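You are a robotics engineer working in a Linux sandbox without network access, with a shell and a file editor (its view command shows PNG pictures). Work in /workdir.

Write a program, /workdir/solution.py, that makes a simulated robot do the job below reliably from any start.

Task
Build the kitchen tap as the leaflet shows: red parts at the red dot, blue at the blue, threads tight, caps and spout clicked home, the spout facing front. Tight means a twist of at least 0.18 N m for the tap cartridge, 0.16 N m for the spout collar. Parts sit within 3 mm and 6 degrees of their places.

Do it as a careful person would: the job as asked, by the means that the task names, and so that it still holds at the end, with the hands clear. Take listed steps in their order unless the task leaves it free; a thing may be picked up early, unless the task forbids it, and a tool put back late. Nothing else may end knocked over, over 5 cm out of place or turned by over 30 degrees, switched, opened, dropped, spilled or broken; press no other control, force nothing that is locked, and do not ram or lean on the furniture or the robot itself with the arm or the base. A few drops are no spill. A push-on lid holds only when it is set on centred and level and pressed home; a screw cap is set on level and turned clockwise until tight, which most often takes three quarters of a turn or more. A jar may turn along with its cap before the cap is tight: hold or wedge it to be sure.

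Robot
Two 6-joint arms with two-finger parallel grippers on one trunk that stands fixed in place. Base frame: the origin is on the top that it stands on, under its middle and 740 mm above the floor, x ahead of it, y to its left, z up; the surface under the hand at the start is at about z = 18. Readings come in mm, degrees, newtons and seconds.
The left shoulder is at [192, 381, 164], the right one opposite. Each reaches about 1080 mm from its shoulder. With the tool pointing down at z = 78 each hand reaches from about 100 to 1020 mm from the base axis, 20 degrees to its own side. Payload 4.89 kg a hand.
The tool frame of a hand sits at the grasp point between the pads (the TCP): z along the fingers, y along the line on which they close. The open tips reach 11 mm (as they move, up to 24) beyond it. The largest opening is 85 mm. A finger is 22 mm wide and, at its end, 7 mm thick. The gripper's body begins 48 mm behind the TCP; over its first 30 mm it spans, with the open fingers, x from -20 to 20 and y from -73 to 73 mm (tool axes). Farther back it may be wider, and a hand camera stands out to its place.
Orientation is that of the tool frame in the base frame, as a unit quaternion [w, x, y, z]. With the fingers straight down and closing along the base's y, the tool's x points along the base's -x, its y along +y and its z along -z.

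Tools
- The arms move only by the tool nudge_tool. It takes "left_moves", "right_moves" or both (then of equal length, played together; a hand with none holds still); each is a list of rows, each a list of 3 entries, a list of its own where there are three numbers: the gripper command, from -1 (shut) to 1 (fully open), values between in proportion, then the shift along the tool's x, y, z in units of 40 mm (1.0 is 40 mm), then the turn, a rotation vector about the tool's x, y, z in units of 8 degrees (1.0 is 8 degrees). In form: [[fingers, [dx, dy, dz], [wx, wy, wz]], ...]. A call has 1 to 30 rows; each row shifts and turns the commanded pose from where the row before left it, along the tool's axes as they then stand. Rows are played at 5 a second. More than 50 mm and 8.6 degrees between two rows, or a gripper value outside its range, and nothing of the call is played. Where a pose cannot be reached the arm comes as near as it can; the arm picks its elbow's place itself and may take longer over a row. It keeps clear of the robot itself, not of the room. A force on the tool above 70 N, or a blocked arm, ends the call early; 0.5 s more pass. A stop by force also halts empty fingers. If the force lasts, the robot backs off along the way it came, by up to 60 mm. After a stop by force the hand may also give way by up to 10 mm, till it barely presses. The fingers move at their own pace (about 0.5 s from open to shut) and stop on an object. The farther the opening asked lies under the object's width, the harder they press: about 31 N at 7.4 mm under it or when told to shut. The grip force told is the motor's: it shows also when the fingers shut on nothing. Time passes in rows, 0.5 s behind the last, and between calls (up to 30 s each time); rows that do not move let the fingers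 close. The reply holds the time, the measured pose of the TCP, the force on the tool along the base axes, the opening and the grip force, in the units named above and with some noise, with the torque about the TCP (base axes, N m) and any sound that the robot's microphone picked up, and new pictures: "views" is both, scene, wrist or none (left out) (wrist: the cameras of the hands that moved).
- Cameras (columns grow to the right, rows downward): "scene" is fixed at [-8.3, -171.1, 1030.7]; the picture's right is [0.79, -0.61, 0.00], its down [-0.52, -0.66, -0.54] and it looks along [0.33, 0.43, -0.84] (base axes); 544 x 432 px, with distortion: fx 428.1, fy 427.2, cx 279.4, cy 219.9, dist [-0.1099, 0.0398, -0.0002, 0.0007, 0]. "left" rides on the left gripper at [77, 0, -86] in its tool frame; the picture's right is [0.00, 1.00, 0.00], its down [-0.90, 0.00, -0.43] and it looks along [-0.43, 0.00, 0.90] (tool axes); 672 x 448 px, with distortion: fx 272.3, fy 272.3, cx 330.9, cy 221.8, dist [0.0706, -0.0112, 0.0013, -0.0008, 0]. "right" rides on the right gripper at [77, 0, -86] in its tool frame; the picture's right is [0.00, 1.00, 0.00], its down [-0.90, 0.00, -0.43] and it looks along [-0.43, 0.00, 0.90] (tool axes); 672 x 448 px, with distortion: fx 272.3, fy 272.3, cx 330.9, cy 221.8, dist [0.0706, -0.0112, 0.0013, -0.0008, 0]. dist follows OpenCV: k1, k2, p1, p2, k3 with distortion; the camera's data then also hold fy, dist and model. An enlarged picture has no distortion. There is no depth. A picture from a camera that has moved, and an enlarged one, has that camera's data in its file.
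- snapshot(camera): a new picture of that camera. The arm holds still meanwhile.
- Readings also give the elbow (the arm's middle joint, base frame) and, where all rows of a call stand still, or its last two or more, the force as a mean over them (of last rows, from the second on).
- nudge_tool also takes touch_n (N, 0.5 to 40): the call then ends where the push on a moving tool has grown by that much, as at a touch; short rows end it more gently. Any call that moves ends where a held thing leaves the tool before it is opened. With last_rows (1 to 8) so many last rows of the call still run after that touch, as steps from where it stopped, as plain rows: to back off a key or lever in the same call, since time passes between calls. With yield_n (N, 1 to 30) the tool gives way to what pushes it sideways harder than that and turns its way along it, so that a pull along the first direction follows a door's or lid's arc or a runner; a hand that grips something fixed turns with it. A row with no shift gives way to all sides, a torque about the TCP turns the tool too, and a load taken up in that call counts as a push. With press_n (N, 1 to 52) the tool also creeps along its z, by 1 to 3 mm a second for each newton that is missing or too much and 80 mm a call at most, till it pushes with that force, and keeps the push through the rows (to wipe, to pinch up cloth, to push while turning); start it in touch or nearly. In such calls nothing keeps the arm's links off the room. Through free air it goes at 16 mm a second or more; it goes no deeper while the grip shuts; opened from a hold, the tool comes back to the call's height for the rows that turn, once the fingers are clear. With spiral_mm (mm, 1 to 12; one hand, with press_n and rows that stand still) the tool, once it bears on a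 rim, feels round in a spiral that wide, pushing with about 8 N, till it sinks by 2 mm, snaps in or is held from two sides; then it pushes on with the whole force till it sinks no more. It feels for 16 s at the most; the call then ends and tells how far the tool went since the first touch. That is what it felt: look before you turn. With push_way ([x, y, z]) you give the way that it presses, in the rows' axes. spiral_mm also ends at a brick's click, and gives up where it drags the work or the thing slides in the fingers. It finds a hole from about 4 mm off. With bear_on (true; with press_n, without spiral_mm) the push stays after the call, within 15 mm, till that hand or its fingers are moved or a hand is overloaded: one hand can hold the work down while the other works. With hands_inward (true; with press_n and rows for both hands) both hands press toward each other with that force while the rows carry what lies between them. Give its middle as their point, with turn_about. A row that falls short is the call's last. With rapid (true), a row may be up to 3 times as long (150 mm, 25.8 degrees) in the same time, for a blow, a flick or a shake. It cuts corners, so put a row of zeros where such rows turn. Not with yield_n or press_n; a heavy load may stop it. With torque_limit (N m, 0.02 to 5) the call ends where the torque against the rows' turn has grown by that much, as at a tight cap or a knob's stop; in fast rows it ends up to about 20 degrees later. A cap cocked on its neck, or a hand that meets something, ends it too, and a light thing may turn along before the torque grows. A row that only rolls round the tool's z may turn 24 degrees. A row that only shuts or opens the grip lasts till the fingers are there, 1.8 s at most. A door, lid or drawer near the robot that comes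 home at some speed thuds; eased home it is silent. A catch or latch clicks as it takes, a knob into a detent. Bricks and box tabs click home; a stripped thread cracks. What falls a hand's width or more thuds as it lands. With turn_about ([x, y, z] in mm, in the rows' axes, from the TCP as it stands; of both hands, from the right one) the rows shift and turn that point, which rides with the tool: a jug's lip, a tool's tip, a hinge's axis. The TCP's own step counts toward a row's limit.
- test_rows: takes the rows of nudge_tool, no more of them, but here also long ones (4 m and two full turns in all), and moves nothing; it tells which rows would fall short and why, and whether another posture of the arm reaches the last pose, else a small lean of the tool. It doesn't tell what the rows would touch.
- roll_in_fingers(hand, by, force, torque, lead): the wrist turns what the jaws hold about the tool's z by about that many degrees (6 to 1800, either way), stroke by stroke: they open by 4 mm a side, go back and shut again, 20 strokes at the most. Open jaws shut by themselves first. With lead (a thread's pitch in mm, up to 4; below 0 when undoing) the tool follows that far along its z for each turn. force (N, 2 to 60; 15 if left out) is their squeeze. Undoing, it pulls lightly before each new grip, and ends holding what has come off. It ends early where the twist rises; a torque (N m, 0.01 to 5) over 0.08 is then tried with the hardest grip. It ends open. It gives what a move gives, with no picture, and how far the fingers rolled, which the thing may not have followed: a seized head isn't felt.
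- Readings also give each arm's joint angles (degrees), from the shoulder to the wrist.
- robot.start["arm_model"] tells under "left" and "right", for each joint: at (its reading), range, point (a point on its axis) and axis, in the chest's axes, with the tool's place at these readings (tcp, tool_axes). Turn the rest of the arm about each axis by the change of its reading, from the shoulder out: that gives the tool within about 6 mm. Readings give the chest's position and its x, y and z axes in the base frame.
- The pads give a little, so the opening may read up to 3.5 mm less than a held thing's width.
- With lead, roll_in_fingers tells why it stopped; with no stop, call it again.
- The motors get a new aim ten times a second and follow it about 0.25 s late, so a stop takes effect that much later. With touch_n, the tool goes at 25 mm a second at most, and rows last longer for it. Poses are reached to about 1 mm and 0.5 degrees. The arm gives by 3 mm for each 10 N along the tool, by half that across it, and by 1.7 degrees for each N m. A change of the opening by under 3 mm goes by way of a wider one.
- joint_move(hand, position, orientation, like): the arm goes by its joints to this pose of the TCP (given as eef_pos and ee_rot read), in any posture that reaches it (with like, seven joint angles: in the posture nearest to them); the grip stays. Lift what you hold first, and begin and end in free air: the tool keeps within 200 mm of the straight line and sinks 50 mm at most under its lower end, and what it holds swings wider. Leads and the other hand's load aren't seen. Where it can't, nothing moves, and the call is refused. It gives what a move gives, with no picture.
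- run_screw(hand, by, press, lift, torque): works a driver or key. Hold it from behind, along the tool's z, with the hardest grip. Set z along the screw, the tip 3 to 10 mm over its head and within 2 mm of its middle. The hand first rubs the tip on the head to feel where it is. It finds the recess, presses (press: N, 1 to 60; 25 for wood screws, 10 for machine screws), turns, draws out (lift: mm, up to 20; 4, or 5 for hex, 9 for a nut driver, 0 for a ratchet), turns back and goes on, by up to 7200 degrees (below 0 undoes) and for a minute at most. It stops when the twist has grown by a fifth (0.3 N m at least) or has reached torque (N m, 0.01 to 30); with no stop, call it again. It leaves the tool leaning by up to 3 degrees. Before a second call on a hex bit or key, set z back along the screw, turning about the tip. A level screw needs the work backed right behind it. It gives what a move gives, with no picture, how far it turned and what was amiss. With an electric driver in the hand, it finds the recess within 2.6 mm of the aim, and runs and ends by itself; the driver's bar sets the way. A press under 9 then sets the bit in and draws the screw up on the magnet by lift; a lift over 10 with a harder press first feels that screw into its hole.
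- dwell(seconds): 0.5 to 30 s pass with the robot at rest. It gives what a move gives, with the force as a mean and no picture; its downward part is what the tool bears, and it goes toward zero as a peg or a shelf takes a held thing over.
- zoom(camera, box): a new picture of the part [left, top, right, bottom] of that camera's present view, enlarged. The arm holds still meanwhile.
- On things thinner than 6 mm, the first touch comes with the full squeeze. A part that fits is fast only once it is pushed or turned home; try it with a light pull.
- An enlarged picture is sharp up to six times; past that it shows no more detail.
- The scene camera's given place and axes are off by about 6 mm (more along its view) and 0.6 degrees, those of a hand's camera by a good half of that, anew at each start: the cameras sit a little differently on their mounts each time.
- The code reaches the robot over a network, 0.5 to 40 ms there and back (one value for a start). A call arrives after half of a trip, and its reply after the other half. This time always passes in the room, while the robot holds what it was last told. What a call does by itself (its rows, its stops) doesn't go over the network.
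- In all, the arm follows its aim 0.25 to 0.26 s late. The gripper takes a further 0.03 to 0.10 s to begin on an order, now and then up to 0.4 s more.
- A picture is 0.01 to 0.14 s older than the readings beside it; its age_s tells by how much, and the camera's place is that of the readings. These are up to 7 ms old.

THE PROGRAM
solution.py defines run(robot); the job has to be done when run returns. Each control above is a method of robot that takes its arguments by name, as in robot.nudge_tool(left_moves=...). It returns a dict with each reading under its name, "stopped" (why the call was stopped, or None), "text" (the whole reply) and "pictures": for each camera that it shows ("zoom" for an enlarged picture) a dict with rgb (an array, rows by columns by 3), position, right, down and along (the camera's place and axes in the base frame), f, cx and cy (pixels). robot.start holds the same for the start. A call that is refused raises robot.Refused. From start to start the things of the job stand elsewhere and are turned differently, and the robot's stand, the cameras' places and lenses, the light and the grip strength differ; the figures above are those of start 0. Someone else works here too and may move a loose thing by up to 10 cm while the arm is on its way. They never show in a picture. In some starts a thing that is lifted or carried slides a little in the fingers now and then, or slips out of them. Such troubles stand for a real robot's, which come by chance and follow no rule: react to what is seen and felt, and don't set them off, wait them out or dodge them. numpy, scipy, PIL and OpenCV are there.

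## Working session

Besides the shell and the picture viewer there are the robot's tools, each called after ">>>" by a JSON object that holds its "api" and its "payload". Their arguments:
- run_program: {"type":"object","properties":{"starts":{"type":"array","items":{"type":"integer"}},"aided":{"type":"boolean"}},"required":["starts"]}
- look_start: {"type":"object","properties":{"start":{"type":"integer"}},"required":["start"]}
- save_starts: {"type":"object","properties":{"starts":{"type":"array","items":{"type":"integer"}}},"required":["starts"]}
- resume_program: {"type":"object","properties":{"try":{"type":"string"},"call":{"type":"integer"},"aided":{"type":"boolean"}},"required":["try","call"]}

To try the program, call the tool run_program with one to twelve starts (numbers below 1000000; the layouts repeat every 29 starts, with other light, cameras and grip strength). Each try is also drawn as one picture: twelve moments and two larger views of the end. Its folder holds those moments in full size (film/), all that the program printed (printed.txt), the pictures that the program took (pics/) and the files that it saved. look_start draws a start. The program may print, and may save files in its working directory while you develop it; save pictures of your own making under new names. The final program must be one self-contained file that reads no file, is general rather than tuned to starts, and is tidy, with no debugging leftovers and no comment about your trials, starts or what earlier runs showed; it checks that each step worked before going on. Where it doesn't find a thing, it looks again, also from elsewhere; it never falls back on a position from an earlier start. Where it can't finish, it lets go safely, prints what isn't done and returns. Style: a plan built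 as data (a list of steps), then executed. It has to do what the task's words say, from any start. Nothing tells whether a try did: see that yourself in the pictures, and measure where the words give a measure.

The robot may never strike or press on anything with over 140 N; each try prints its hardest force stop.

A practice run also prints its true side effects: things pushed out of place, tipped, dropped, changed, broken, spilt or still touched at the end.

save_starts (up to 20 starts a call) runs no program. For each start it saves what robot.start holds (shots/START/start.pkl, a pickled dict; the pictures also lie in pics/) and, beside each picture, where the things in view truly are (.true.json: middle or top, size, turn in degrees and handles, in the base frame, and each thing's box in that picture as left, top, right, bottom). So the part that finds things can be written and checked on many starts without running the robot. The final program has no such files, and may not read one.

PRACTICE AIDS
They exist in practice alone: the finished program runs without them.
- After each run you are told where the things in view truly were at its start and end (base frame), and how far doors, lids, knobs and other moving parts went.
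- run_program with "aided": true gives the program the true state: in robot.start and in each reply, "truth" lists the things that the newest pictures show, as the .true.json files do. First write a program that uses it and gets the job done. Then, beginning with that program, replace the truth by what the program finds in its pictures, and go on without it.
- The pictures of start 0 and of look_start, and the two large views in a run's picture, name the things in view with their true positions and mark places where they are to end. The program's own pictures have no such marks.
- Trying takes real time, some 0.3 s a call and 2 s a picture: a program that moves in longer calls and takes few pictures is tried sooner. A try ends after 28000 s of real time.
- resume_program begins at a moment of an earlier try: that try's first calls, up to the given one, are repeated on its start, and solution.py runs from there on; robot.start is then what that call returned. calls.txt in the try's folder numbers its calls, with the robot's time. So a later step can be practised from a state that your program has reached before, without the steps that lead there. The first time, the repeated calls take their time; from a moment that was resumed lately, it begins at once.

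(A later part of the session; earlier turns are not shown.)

View /workdir/dev/v.png

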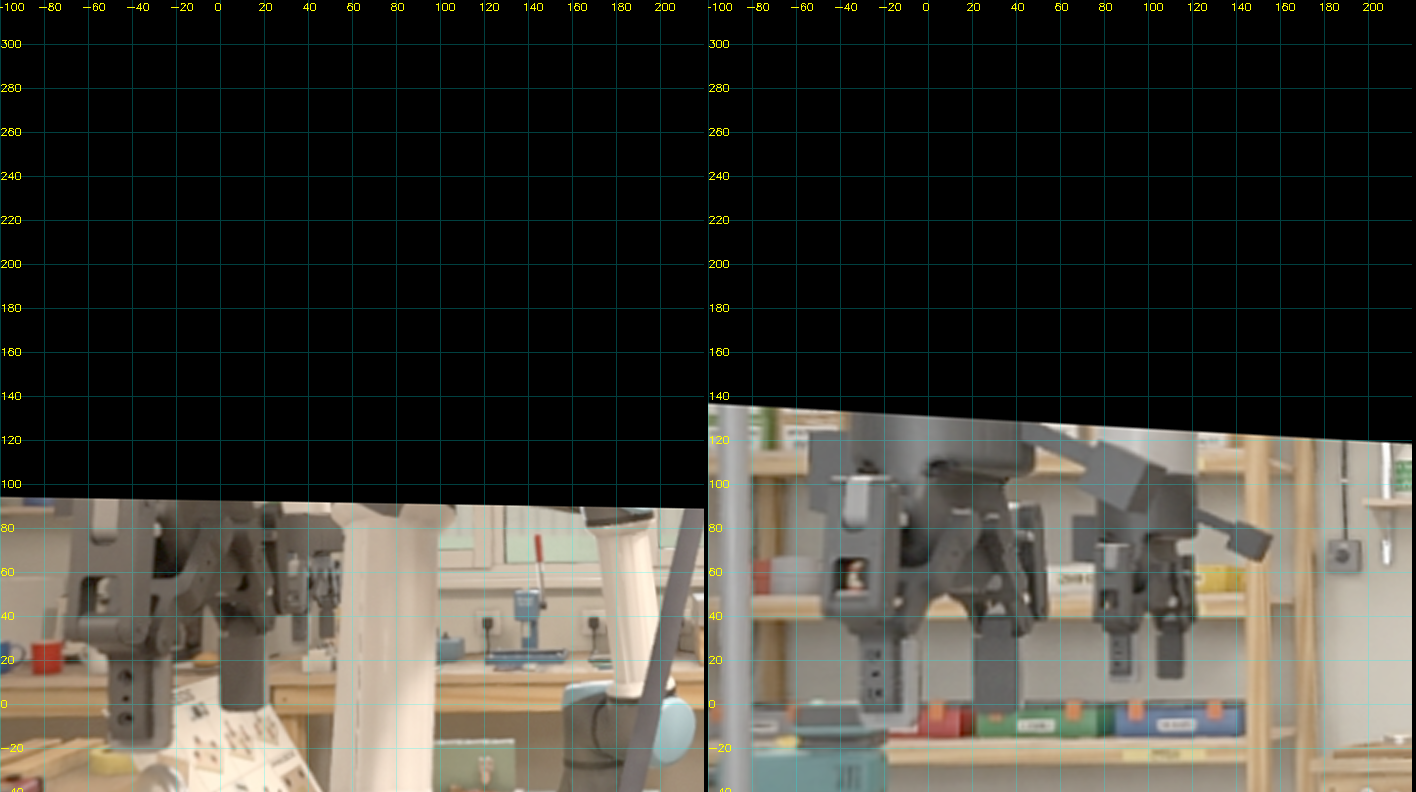

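```bash
cd /workdir/dev; cat > p1_base.py <<'E'
"""Build the kitchen tap from its loose parts, in the order of the leaflet.

Lengths are in mm, angles in degrees, and poses are 4 x 4 matrices. A part's frame lies in the
middle of its underside, with z up along its axis. Parts are found by matching the edges and
colours of their known shapes to the pictures of the hand cameras.
"""
from collections import namedtuple
from dataclasses import dataclass, field
from functools import cached_property, lru_cache
from itertools import product

import cv2
import numpy as np
from scipy.optimize import least_squares
from scipy.spatial.transform import Rotation


class Trouble(Exception):
    """An action did not work as planned."""


# ---------------------------------------------------------------------------------------------
# Poses
# ---------------------------------------------------------------------------------------------

norm = np.linalg.norm
inverse = np.linalg.inv
UP = np.array([0.0, 0.0, 1.0])
DOWN = np.diag([-1.0, 1.0, -1.0, 1.0])


def pose_of(place=(0, 0, 0), axes=np.eye(3)):
    pose = np.eye(4)
    pose[:3, :3], pose[:3, 3] = axes[:3, :3], place
    return pose


def shift(x=0.0, y=0.0, z=0.0):
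    return pose_of((x, y, z))


def turn(x=0.0, y=0.0, z=0.0):
    return pose_of(axes=cv2.Rodrigues(np.radians([x, y, z]))[0])


def origin(pose):
    return pose[:3, 3]


def carry(pose, points):
    return np.asarray(points, float) @ pose[:3, :3].T + origin(pose)


def unit(vectors):
    return vectors / (norm(vectors, axis=-1, keepdims=True) + 1e-12)


def angle_between(a, b):
    return np.degrees(np.arccos(np.clip(unit(a) @ unit(b), -1, 1)))


def heading(vector):
    return np.degrees(np.arctan2(vector[1], vector[0]))


def wrapped(angle, period=360):
    return (angle + period / 2) % period - period / 2


def tilt_of(pose):
    return angle_between(pose[:3, 2], UP)


def turn_vector(pose):
    return Rotation.from_matrix(pose[:3, :3]).as_rotvec(degrees=True)


# ---------------------------------------------------------------------------------------------
# Solids, for keeping clear of things
# ---------------------------------------------------------------------------------------------

Solid = namedtuple("Solid", "pose half round")


def box(xs, ys, zs):
    spans = np.array([xs, ys, zs], float)
    return Solid(pose_of(spans.mean(1)), np.ptp(spans, axis=1) / 2, False)


def along(start, end):
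    """A pose at start whose z points to end."""
    z = unit(np.subtract(end, start, dtype=float))
    x = unit(np.cross([0, 1, 0] if abs(z[1]) < 0.9 else [1, 0, 0], z))
    return pose_of(start, np.column_stack([x, np.cross(z, x), z]))


def rod(start, end, radius):
    half = norm(np.subtract(end, start)) / 2
    return Solid(along(start, end) @ shift(z=half), np.array([radius, radius, half]), True)


def post(radius, low, high, x=0.0, y=0.0):
    return rod((x, y, low), (x, y, high), radius)


def placed(pose, solids):
    return [solid._replace(pose=pose @ solid.pose) for solid in solids]


class Obstacles:
    """Signed distances to a set of solids."""

    def __init__(self, solids):
        poses = np.array([solid.pose for solid in solids])
        self.axes, self.middles = poses[:, :3, :3], poses[:, None, :3, 3]
        self.half = np.array([solid.half for solid in solids])[:, None]
        self.round = np.array([solid.round for solid in solids])

    def distances(self, points, which=slice(None)):
        local = np.abs((points - self.middles[which]) @ self.axes[which])
        is_round = self.round[which]
        local[is_round, :, 0] = np.hypot(local[is_round, :, 0], local[is_round, :, 1])
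        local[is_round, :, 1] = 0
        local -= self.half[which]
        return norm(np.maximum(local, 0), axis=2) + np.minimum(local.max(2), 0)

    def gap(self, balls, enough=30.0):
        """The least distance of these balls (x, y, z, radius) from the solids, up to enough."""
        middle = balls[:, :3].mean(0, keepdims=True)
        reach = (norm(balls[:, :3] - middle, axis=1) + balls[:, 3]).max() + enough
        near = self.distances(middle)[:, 0] < reach
        if not near.any():
            return enough
        return min(enough, (self.distances(balls[:, :3], near) - balls[:, 3]).min())


def as_balls(points, radius=0.0):
    return np.column_stack([points, np.full(len(points), radius)])


def carry_balls(pose, balls):
    return np.column_stack([carry(pose, balls[:, :3]), balls[:, 3]])


# ---------------------------------------------------------------------------------------------
# Shapes, for recognising things
# ---------------------------------------------------------------------------------------------

COLOURS = ("red", "blue", "green", "brass", "chrome")


class Lathe:
    """A body of revolution. Its profile (radius, height) runs up the outside."""

    GRAIN = 0.125

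    def __init__(self, profile, colour, pose=np.eye(4), creases=True, outline=True):
        self.profile = np.array(profile, float)
        self.colour, self.outline = COLOURS.index(colour), outline
        self.pose, self.to_local = pose, inverse(pose)
        runs = unit(np.diff(self.profile, axis=0))
        self.normals = np.column_stack([runs[:, 1], -runs[:, 0]])
        self.sharp = ((runs[1:] * runs[:-1]).sum(1) < np.cos(np.radians(32))) & creases
        corners = self.profile
        if norm(corners[0] - corners[-1]) > 0:
            corners = np.vstack([corners, [0, corners[-1, 1]], [0, corners[0, 1]]])
        self.low = np.array([0, corners[:, 1].min() - 1])
        cells = np.round((corners - self.low) / self.GRAIN).astype(np.int32)
        section = cv2.fillPoly(np.zeros(cells.max(0)[::-1] + 8, np.uint8), [cells], 1)
        self.section = cv2.erode(section, np.ones((5, 5))) > 0

    def contains(self, points):
        local = carry(self.to_local, points)
        rows = ((local[..., 2] - self.low[1]) / self.GRAIN).astype(int)
        columns = (np.hypot(local[..., 0], local[..., 1]) / self.GRAIN).astype(int)
        height, width = self.section.shape
        return self.section[rows.clip(0, height - 1), columns.clip(0, width - 1)]

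    @staticmethod
    def ring(radius, height, spacing):
        angles = np.linspace(0, 2 * np.pi, max(12, int(2 * np.pi * radius / spacing)), False)
        outward = np.column_stack([np.cos(angles), np.sin(angles), 0 * angles])
        return radius * outward + height * UP, outward

    @staticmethod
    def facing(normal, points, outward, eye):
        return ((normal[0] * outward + normal[1] * UP) * unit(eye - points)).sum(1)

    def edges(self, eye, spacing):
        """Points and tangents of the creases and the outline, as seen from eye."""
        eye = carry(self.to_local, eye)
        points, tangents = [np.zeros((0, 3))], [np.zeros((0, 3))]
        for k, (radius, height) in enumerate(self.profile[1:-1]):
            ring, outward = self.ring(radius, height, spacing)
            below, above = (self.facing(n, ring, outward, eye) > 0 for n in self.normals[k:k + 2])
            shown = below | above if self.sharp[k] else below ^ above
            points.append(ring[shown])
            tangents.append(np.cross(UP, outward[shown]))
        for start, end, (out, up) in zip(self.profile, self.profile[1:], self.normals):
            lean, scale = out * start[0] - up * (eye[2] - start[1]), out * norm(eye[:2])
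            count = round(norm(end - start) / spacing)
            if count and abs(lean) < abs(scale):
                steps = start + np.outer((np.arange(count) + 0.5) / count, end - start)
                for side in (-1, 1):
                    angle = np.arctan2(eye[1], eye[0]) + side * np.arccos(lean / scale)
                    plane = np.array([[np.cos(angle), np.sin(angle), 0], UP])
                    points.append(steps @ plane)
                    tangents.append(np.tile(unit(end - start) @ plane, (count, 1)))
        return carry(self.pose, np.vstack(points)), np.vstack(tangents) @ self.pose[:3, :3].T

    def faces(self, eye, spacing):
        """Points of the surface that is turned towards eye."""
        eye = carry(self.to_local, eye)
        points = [np.zeros((0, 3))]
        for start, end, normal in zip(self.profile, self.profile[1:], self.normals):
            length = norm(end - start)
            count = int(np.ceil(length / spacing)) if length > 2.5 and normal[0] > -0.5 else 0
            for k in range(count):
                ring, outward = self.ring(*(start + (k + 0.5) / count * (end - start)), spacing)
                points.append(ring[self.facing(normal, ring, outward, eye) > 0.45])
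        return carry(self.pose, np.vstack(points))


class Shape:
    """A thing made of bodies of revolution, with simple solids that enclose it."""

    def __init__(self, lathes, solids, period=0):
        self.lathes, self.solids = lathes, solids
        self.period = period  # the least turn about z that leaves it unchanged; 0 if it is round
        rims = [carry(solid.pose, Lathe.ring(solid.half[0], end * solid.half[2], 6)[0])
                for solid in solids for end in (-1, 1)]
        self.hull = np.vstack(rims)
        self.middle = (self.hull.min(0) + self.hull.max(0)) / 2
        self.radius = norm(self.hull - self.middle, axis=1).max()

    def in_sight(self, points, eye):
        depths = np.r_[0.7, 1.3, np.arange(2, 14, 1.0), np.linspace(14, 2 * self.radius, 24)]
        rays = points[:, None] + unit(eye - points)[:, None] * depths[:, None]
        return ~np.any([lathe.contains(rays).any(1) for lathe in self.lathes], axis=0)

    def edges(self, eye, spacing):
        found = [lathe.edges(eye, spacing) for lathe in self.lathes if lathe.outline]
        points, tangents = (np.vstack(column) for column in zip(*found))
        shown = self.in_sight(points, eye)
        return points[shown], tangents[shown]

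    def faces(self, eye, spacing):
        found = [lathe.faces(eye, spacing) for lathe in self.lathes]
        colours = np.repeat([lathe.colour for lathe in self.lathes], [len(f) for f in found])
        points = np.vstack(found)
        shown = self.in_sight(points, eye)
        return points[shown], colours[shown]


def washer_shape():
    profile = [(15.4, 0), (16, 0.6), (16, 2.4), (15.4, 3), (11.4, 3), (10.5, 2.1), (10.5, 0.9),
               (11.4, 0), (15.4, 0)]
    return Shape([Lathe(profile, "green")], [post(16, 0, 3)])


def cartridge_shape(colour):
    lathes = [Lathe([(0, 0), (8, 0), (9.6, 1.6), (9.6, 12.3), (0, 12.3)], colour),
              Lathe([(9.7, 12.3), (9.7, 20)], "brass"),
              Lathe([(9.7, 20), (15, 20), (15, 22), (12.4, 22)], "brass"),
              Lathe([(12.4, 22), (12.4, 33)], "brass", outline=False),
              Lathe([(0, 33), (11.5, 33), (11.5, 42), (10.5, 43), (4, 43)], colour),
              Lathe([(4, 43), (4, 74.8), (2.8, 76), (0, 76)], "brass")]
    return Shape(lathes, [post(10, 0, 20), post(15, 20, 22), post(13.5, 22, 33),
                          post(11.5, 33, 43), post(4, 43, 76)])


def shroud_shape():
    profile = [(16.5, 0), (19.5, 0), (19.5, 17), (18.7, 20.5), (17, 23.2), (14, 25.7), (10, 26.4),
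               (5.4, 26.4), (4.5, 25.5), (4.5, 23), (16.5, 22.4), (16.5, 0)]
    return Shape([Lathe(profile, "chrome")], [post(19.5, 0, 21), post(17, 21, 26.4)])


def handle_shape():
    hub = [(4.6, 0), (10.5, 0), (10.5, 15.2), (9.8, 16), (4.7, 16), (4.6, 0)]
    spoke = [(4.5, 10.5), (4, 19), (6.1, 23), (6.1, 26), (3.5, 29), (0, 29)]
    ends = [(29, 0, 9), (0, 29, 9), (-29, 0, 9), (0, -29, 9)]
    spokes = [Lathe(spoke, "chrome", along((0, 0, 9), end), creases=False) for end in ends]
    solids = [solid for lathe in spokes
              for solid in placed(lathe.pose, [post(4.5, 10, 21), post(6, 21, 28.5)])]
    return Shape([Lathe(hub, "chrome")] + spokes, [post(10.5, 0, 16)] + solids, period=90)


def cap_shape(colour):
    lathes = [Lathe([(0, 0), (10.5, 0), (10.5, 2)], "chrome"),
              Lathe([(0, 2), (10.3, 2), (10.3, 13.8), (9.5, 15.5), (5.5, 16.7), (0, 17)], colour,
                    creases=False)]
    return Shape(lathes, [post(10.5, 0, 17)])


def collar_shape():
    profile = [(17, 0), (21.4, 0), (21.4, 17.2), (20.7, 18), (11.2, 18), (9.6, 16.5), (9.6, 14.5),
               (17, 14.5), (17, 0)]
    return Shape([Lathe(profile, "chrome")], [post(21.5, 0, 18)])


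ARCH_HEIGHT, ARCH_RADIUS, PLUG_LENGTH = 125.0, 60.0, 34.0


def on_arch(angle):
    """The pose on the spout's centre line this far round its bend, with z along the tube."""
    return shift(ARCH_RADIUS, 0, ARCH_HEIGHT) @ turn(y=angle) @ shift(-ARCH_RADIUS)


def spout_shape():
    """The spout's frame lies under the bead above its plug, with x towards the outlet."""
    outlet = 2 * ARCH_RADIUS
    line = [(0, 0, 10), (0, 0, 48), (0, 0, 86)]
    line += [origin(on_arch(angle)) for angle in range(0, 181, 15)] + [(outlet, 0, 119)]
    pieces = list(zip(line, line[1:]))
    lathes = [Lathe([(10.7, 0), (10.7, norm(np.subtract(b, a)))], "chrome", along(a, b))
              for a, b in pieces]
    lathes += [Lathe([(0, 0), (13, 0), (14, 2), (14, 5), (11.5, 10), (0, 10)], "chrome",
                     creases=False),
               Lathe([(0, 100), (12.5, 100), (12.5, 119), (0, 119)], "chrome", shift(outlet))]
    solids = [rod(a, b, 11.5) for a, b in pieces]
    solids += [post(9.2, -PLUG_LENGTH, 0), post(14, 0, 10), post(13, 100, 119, outlet)]
    return Shape(lathes, solids, period=360)


# ---------------------------------------------------------------------------------------------
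# The work station, in the tap's frame: on the bench under the middle port, x to the back
# ---------------------------------------------------------------------------------------------

BOARD_HALF, BOARD_TOP = np.array([150.0, 240.0]), 26.0
PORT_OFFSET, DOT_OFFSET, DOT_RADIUS, DOT_TOP = 85.0, 41.0, 11.0, 56.0
PORT_TOP, THREAD_TOP = 101.6, 108.0
WASHER_PEGS, WASHER_PEG_TOP = [(-115, 195), (-115, -195)], 35.0
SMALL_PEGS = [(-115, 125), (-115, -45), (-115, -125), (110, 195)]
BOARD_HOLES = [(-40, 195), (-40, -195)]
SPOUT_HOLDER = np.array([109.0, -209.0, 38.0])

BENCH = [box((-2000, 2000), (-2000, 2000), (-100, 0))]
BOARD = [box((-150, 150), (-240, 240), (0, BOARD_TOP))]
PEGS = ([post(12.5, BOARD_TOP, WASHER_PEG_TOP, *peg) for peg in WASHER_PEGS]
        + [post(9.5, BOARD_TOP, 38, *peg) for peg in WASHER_PEGS]
        + [post(3.7, BOARD_TOP, 33, *peg) for peg in SMALL_PEGS]
        + [post(20, BOARD_TOP, SPOUT_HOLDER[2], *SPOUT_HOLDER[:2])])
TAP_BODY = ([box((-55, 55), (-125, 125), (BOARD_TOP, DOT_TOP)),
             box((-27, 27), (-113, 113), (DOT_TOP, 77)),
             post(22, 77, 94), post(16.7, 94, THREAD_TOP)]
            + [post(21, 77, PORT_TOP, 0, side * PORT_OFFSET) for side in (-1, 1)]
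            + [post(6, DOT_TOP, 63, x, y) for x in (-43, 43) for y in (-111, 111)])
LEAFLET = placed(shift(158) @ turn(y=24), [box((0, 300), (-1000, 300), (-50, 310))])
NEIGHBOUR_RACK = ([box((-150, 150), (-900, -300), (0, 18)), box((-150, 150), (-900, -380), (0, 60))]
                  + [post(16.5, 18, 99, x, -335) for x in (-115, -40, 35, 110)])
FIXTURES = BENCH + BOARD + PEGS + TAP_BODY + LEAFLET + NEIGHBOUR_RACK
E
cat > p3_arm.py <<'E'


# ---------------------------------------------------------------------------------------------
# The arms' geometry
# ---------------------------------------------------------------------------------------------

FULL_OPENING, PAD_HALF = 85.0, 11.0
CAMERA_POLE = [post(55, 0, 1000)]


def tip_reach(opening):
    """How far the finger tips reach beyond the TCP; they swing forward as they close."""
    return np.sqrt(57.5 ** 2 - (opening / 2 - 5.7) ** 2) - 33.0


@lru_cache(maxsize=None)
def hand_balls(opening):
    """Balls in the tool frame that cover the fingers closely and the rest with some margin."""
    half, tip = opening / 2, tip_reach(opening)
    section = [(0, 0), (3.5, 0), (7, 0), (0, 5), (11.5, 7), (0, 11), (13.5, 12), (0, 18),
               (13.5, 19), (0, 26), (13.5, 27), (0, 34), (14, 35)]
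    balls = [(84, 0, -102, 32), (55, 0, -118, 22)]
    balls += [(0, 0, z, 43) for z in (-118, -145, -175, -205)]
    for side in (-1, 1):
        balls += [(x, side * (half + out), tip - back, 0)
                  for out, back in section for x in np.linspace(-PAD_HALF, PAD_HALF, 5)]
        knuckle, crank = np.array([half + 25, tip - 51]), np.array([60, 1.8 * tip - 108])
        links = [(half + 8, tip - 46), knuckle, (knuckle + crank) / 2, crank,
                 (half / 2 + 10, tip / 2 - 62), (0, -74), (22, -78), (36, -90)]
        balls += [(x, side * y, z, 11.5) for y, z in links for x in (-10, 10)]
        balls += [(side * 14, y, -92, 22) for y in (-16, 16)]
    return np.array(balls, float)


class Arm:
    """Kinematics of one arm, in the elbow-up posture."""

    def __init__(self, name, start):
        model = start["arm_model"][name]
        points = np.array(model["point"] + [model["tcp"]]) + start["chest position"]
        across = unit(points[1] - points[0])
        flat = points - np.outer((points - points[0]) @ across, across)
        self.name, self.base, self.side = name, points[0], np.sign(model["axis"][0][2])
        self.upper, self.fore = norm(flat[3] - flat[1]), norm(flat[4] - flat[3])
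        self.offset = (points[5] - points[0]) @ across
        self.link = abs((points[7] - points[5]) @ model["axis"][5])
        self.hand = np.sqrt(norm(points[7] - points[5]) ** 2 - self.link ** 2)
        self.limits = np.delete(model["range"], 2, axis=0) + [3, -3]
        picture = start["pictures"][name]
        axes = np.column_stack([picture["right"], picture["down"], picture["along"]])
        camera = pose_of(picture["position"], Rotation.from_matrix(axes).as_matrix())
        self.mount = inverse(self.read_pose(start)) @ camera
        self.calibrated = False

    def read_pose(self, reading):
        axes = Rotation.from_quat(np.roll(reading[f"{self.name}_ee_rot"], -1)).as_matrix()
        return pose_of(reading[f"{self.name}_eef_pos"], axes)

    def plane(self, swing):
        """The directions along the arm's plane and across it, towards the wrist's side."""
        cos, sin = np.cos(swing), np.sin(swing)
        return np.array([cos, sin, 0]), self.side * np.array([-sin, cos, 0])

    def joints_for(self, tool):
        """The joint angles that give this pose of the tool, or None."""
        x, y, z = tool[:3, :3].T
        wrist = origin(tool) - self.hand * z - self.base
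        if norm(wrist[:2]) < self.offset + 5:
            return None
        swing = np.radians(heading(wrist)) - self.side * np.arcsin(self.offset / norm(wrist[:2]))
        ahead, across = self.plane(swing)
        lean = np.arctan2(z @ ahead, z[2]) % (2 * np.pi) - np.pi / 2
        link = np.sin(lean) * ahead + np.cos(lean) * UP
        out, high = (wrist - self.link * link) @ np.array([ahead, UP]).T
        cos = (out ** 2 + high ** 2 - self.upper ** 2 - self.fore ** 2) / (2 * self.upper * self.fore)
        if not -1 < cos < 0.97 or abs(z @ across) > 0.9:
            return None
        elbow = np.arccos(cos)
        shoulder = np.arctan2(out, high) - np.arctan2(self.fore * np.sin(elbow),
                                                      self.upper + self.fore * cos)
        joints = np.degrees([self.side * swing, shoulder, elbow,
                             shoulder + elbow + np.pi / 2 - lean, np.arccos(z @ across),
                             self.side * np.arctan2(y @ link, -x @ link)])
        joints[0] = wrapped(joints[0])
        return joints if np.all((joints > self.limits[:, 0]) & (joints < self.limits[:, 1])) else None

    def links(self, joints):
        """The tool's pose, the places of elbow and wrist joints, and the shoulder's axis."""
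        q = np.radians(joints)
        ahead, across = self.plane(self.side * q[0])
        lean = q[1] + q[2] + np.pi / 2 - q[3]
        upper, fore, link, down = (np.sin(a) * ahead + np.cos(a) * UP
                                   for a in (q[1], q[1] + q[2], lean, lean + np.pi / 2))
        chain = self.base + np.cumsum([self.upper * upper, self.fore * fore, self.offset * across,
                                       self.link * link], axis=0)
        z = np.sin(q[4]) * down + np.cos(q[4]) * across
        axes = np.column_stack([-link, np.cross(link, z), z])
        return pose_of(chain[3] + self.hand * z, axes) @ turn(z=self.side * joints[5]), chain, across

    def balls(self, joints):
        """Balls that cover the wrist and the forearm."""
        elbow, first, second, third = self.links(joints)[1]
        return as_balls(np.vstack([np.linspace(third, second, 3), np.linspace(second, first, 4),
                                   np.linspace(first, elbow, 9)]), 56)

    def trunk(self, joints):
        """Solids for the arm's foot, shoulder and upper arm."""
        _, chain, across = self.links(joints)
        side = self.offset * across
        return [post(78, 0, 25, *self.base[:2]), post(64, 0, self.base[2] + 70, *self.base[:2]),
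                rod(self.base, self.base + 1.55 * side, 66),
                rod(self.base + side, chain[0] + side, 56), rod(chain[0], chain[0] + 1.5 * side, 66)]

    def own_gap(self, joints, load):
        """How clear the wrist and what it carries (balls, in the tool frame) are of the trunk."""
        balls = np.vstack([carry_balls(self.links(joints)[0], load), self.balls(joints)[:3]])
        return Obstacles(self.trunk(joints)).gap(balls, enough=60)
E
cat p1_base.py p3_arm.py > t.py; python3 - <<'E'
from t import *
import pickle,time
np.set_printoptions(precision=1,suppress=True,linewidth=170)
D=pickle.load(open('../shots/0/start.pkl','rb'))
A={h:Arm(h,D) for h in('left','right')}
print({k:v for k,v in vars(A['left']).items() if k not in('limits',)})
for v in pickle.load(open('../runs/008_start0/views.pkl','rb'))[0:23:3]:
  for h in A:
    T=A[h].read_pose(v['r']);q=A[h].joints_for(T)
    print(h,None if q is None else (q-np.delete(v['r'][h+'_joint angles'],2),abs(A[h].links(q)[0]-T).max().round(5)),end=' ')
  print()
o=pickle.load(open('../runs/007_start0/reach.pkl','rb'));ok=[];bad=[];t=time.time()
for d,y,ti,s in o:
    T=shift(60+d,420,50)@turn(z=y)@turn(y=ti)@DOWN
    qs=[A['left'].joints_for(T@shift(z=-k)) for k in(0,30,60)]
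    if any(q is None for q in qs):
        if 'every' in s: print('noik',d,y,ti)
        continue
    g=min(A['left'].own_gap(q,hand_balls(42.5)) for q in qs)
    if 'every' in s: ok.append((round(g),d,y,ti))
    elif 'body' in s: bad.append((round(g),d,y,ti,s[27:38]))
print(sorted(ok)[:20]);print(sorted(bad)[::-1][:20],time.time()-t)
E
```

```text
{'name': 'left', 'base': array([ 60. , 420. , 164.2]), 'side': np.float64(-1.0), 'upper': np.float64(425.0181181795951), 'fore': np.float64(392.03342517532525), 'offset': np.float64(133.92703886065823), 'link': np.float64(100.05202000000003), 'hand': np.float64(242.02977770084334), 'mount': array([[  0. ,  -0.9,  -0.4,  77. ],
       [  1. ,  -0. ,   0. ,   0.3],
       [ -0. ,  -0.4,   0.9, -86.9],
       [  0. ,   0. ,   0. ,   1. ]]), 'calibrated': False}
left (array([ 0. , -0.1,  0.1,  0.1, -0.1,  0.1]), np.float64(0.0)) right (array([-0. , -0. ,  0.1,  0.1,  0. , -0. ]), np.float64(0.0)) 
left (array([ 0. , -0.1,  0. ,  0. ,  0. ,  0.1]), np.float64(0.0)) right (array([0. , 0. , 0.1, 0.1, 0. , 0. ]), np.float64(0.0)) 
left (array([ 0.1,  0. ,  0. ,  0.1,  0.1, -0. ]), np.float64(0.0)) right (array([-0.,  0., -0.,  0.,  0., -0.]), np.float64(0.0)) 
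left (array([ 0.,  0.,  0.,  0., -0.,  0.]), np.float64(0.0)) right (array([-0.,  0.,  0.,  0.,  0., -0.]), np.float64(0.0)) 
left (array([-0. ,  0. ,  0. , -0. ,  0.1,  0.1]), np.float64(0.0)) right (array([-0.,  0., -0.,  0.,  0., -0.]), np.float64(0.0)) 
left (array([ 0., -0.,  0.,  0., -0., -0.]), np.float64(0.0)) right (array([-0.,  0.,  0.,  0.,  0., -0.]), np.float64(0.0)) 
left (array([ 0. ,  0. ,  0. ,  0. ,  0.1, -0.1]), np.float64(0.0)) right (array([ 0. , -0. ,  0.1, -0. ,  0. , -0.1]), np.float64(0.0)) 
left (array([ 0. ,  0. ,  0. ,  0. ,  0.1, -0.1]), np.float64(0.0)) right (array([-0. ,  0. ,  0.1,  0. ,  0.1, -0.1]), np.float64(0.0)) 
noik 220 -135 -10
[(-11, 135, 15, 30), (-3, 195, 15, 10), (-1, 195, 45, 20), (2, 175, 15, 20), (2, 220, 75, 10), (4, 155, 45, 40), (6, 155, -15, 20), (8, 220, 45, 10), (9, 135, -15, 30), (9, 155, 15, 30), (23, 195, -15, 10), (24, 175, 45, 40), (24, 220, 15, 10), (26, 175, -15, 20), (29, 195, 135, -10), (32, 175, 195, -10), (32, 250, 45, 0), (34, 135, 165, -30), (34, 135, 195, -30), (34, 250, 15, 0)]
[(35, 195, -105, -20, ' row 4 (row'), (29, 195, -45, 10, ' row 4 (row'), (28, 195, -105, -10, ' row 4 (row'), (28, 175, 165, -10, ' row 4 (row'), (26, 135, 135, -40, ' row 4 (row'), (26, 135, -45, 40, ' row 4 (row'), (25, 155, 135, -20, ' row 4 (row'), (25, 155, -45, 20, ' row 4 (row'), (25, 135, 135, -30, ' row 4 (row'), (24, 220, 195, 0, ' row 4 (row'), (24, 220, 165, 0, ' row 4 (row'), (24, 220, 135, 0, ' row 4 (row'), (24, 220, 105, 0, ' row 4 (row'), (24, 220, -15, 0, ' row 4 (row'), (24, 220, -45, 0, ' row 4 (row'), (24, 220, -75, 0, ' row 4 (row'), (24, 220, -105, 0, ' row 4 (row'), (23, 175, -105, -30, ' row 4 (row'), (23, 135, -45, 30, ' row 4 (row'), (17, 220, -75, -10, ' row 3, 4 (')] 0.3697519302368164
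```

```bash
cd /workdir; ls; ls dev; wc -l dev/*.py
```

```text
dev
pics
runs
shots
solution.py
start0
cal0.npy
cal0.py
cal1.py
exhead.py
grid.py
m0.png
m1.png
mont.py
p1_base.py
p3_arm.py
rect.py
rz.py
t.py
tab.py
v.png
v1.png
   44 dev/cal0.py
    6 dev/cal1.py
   56 dev/exhead.py
   10 dev/grid.py
    5 dev/mont.py
  351 dev/p1_base.py
  117 dev/p3_arm.py
   15 dev/rect.py
   25 dev/rz.py
  468 dev/t.py
   13 dev/tab.py
 1110 total
```

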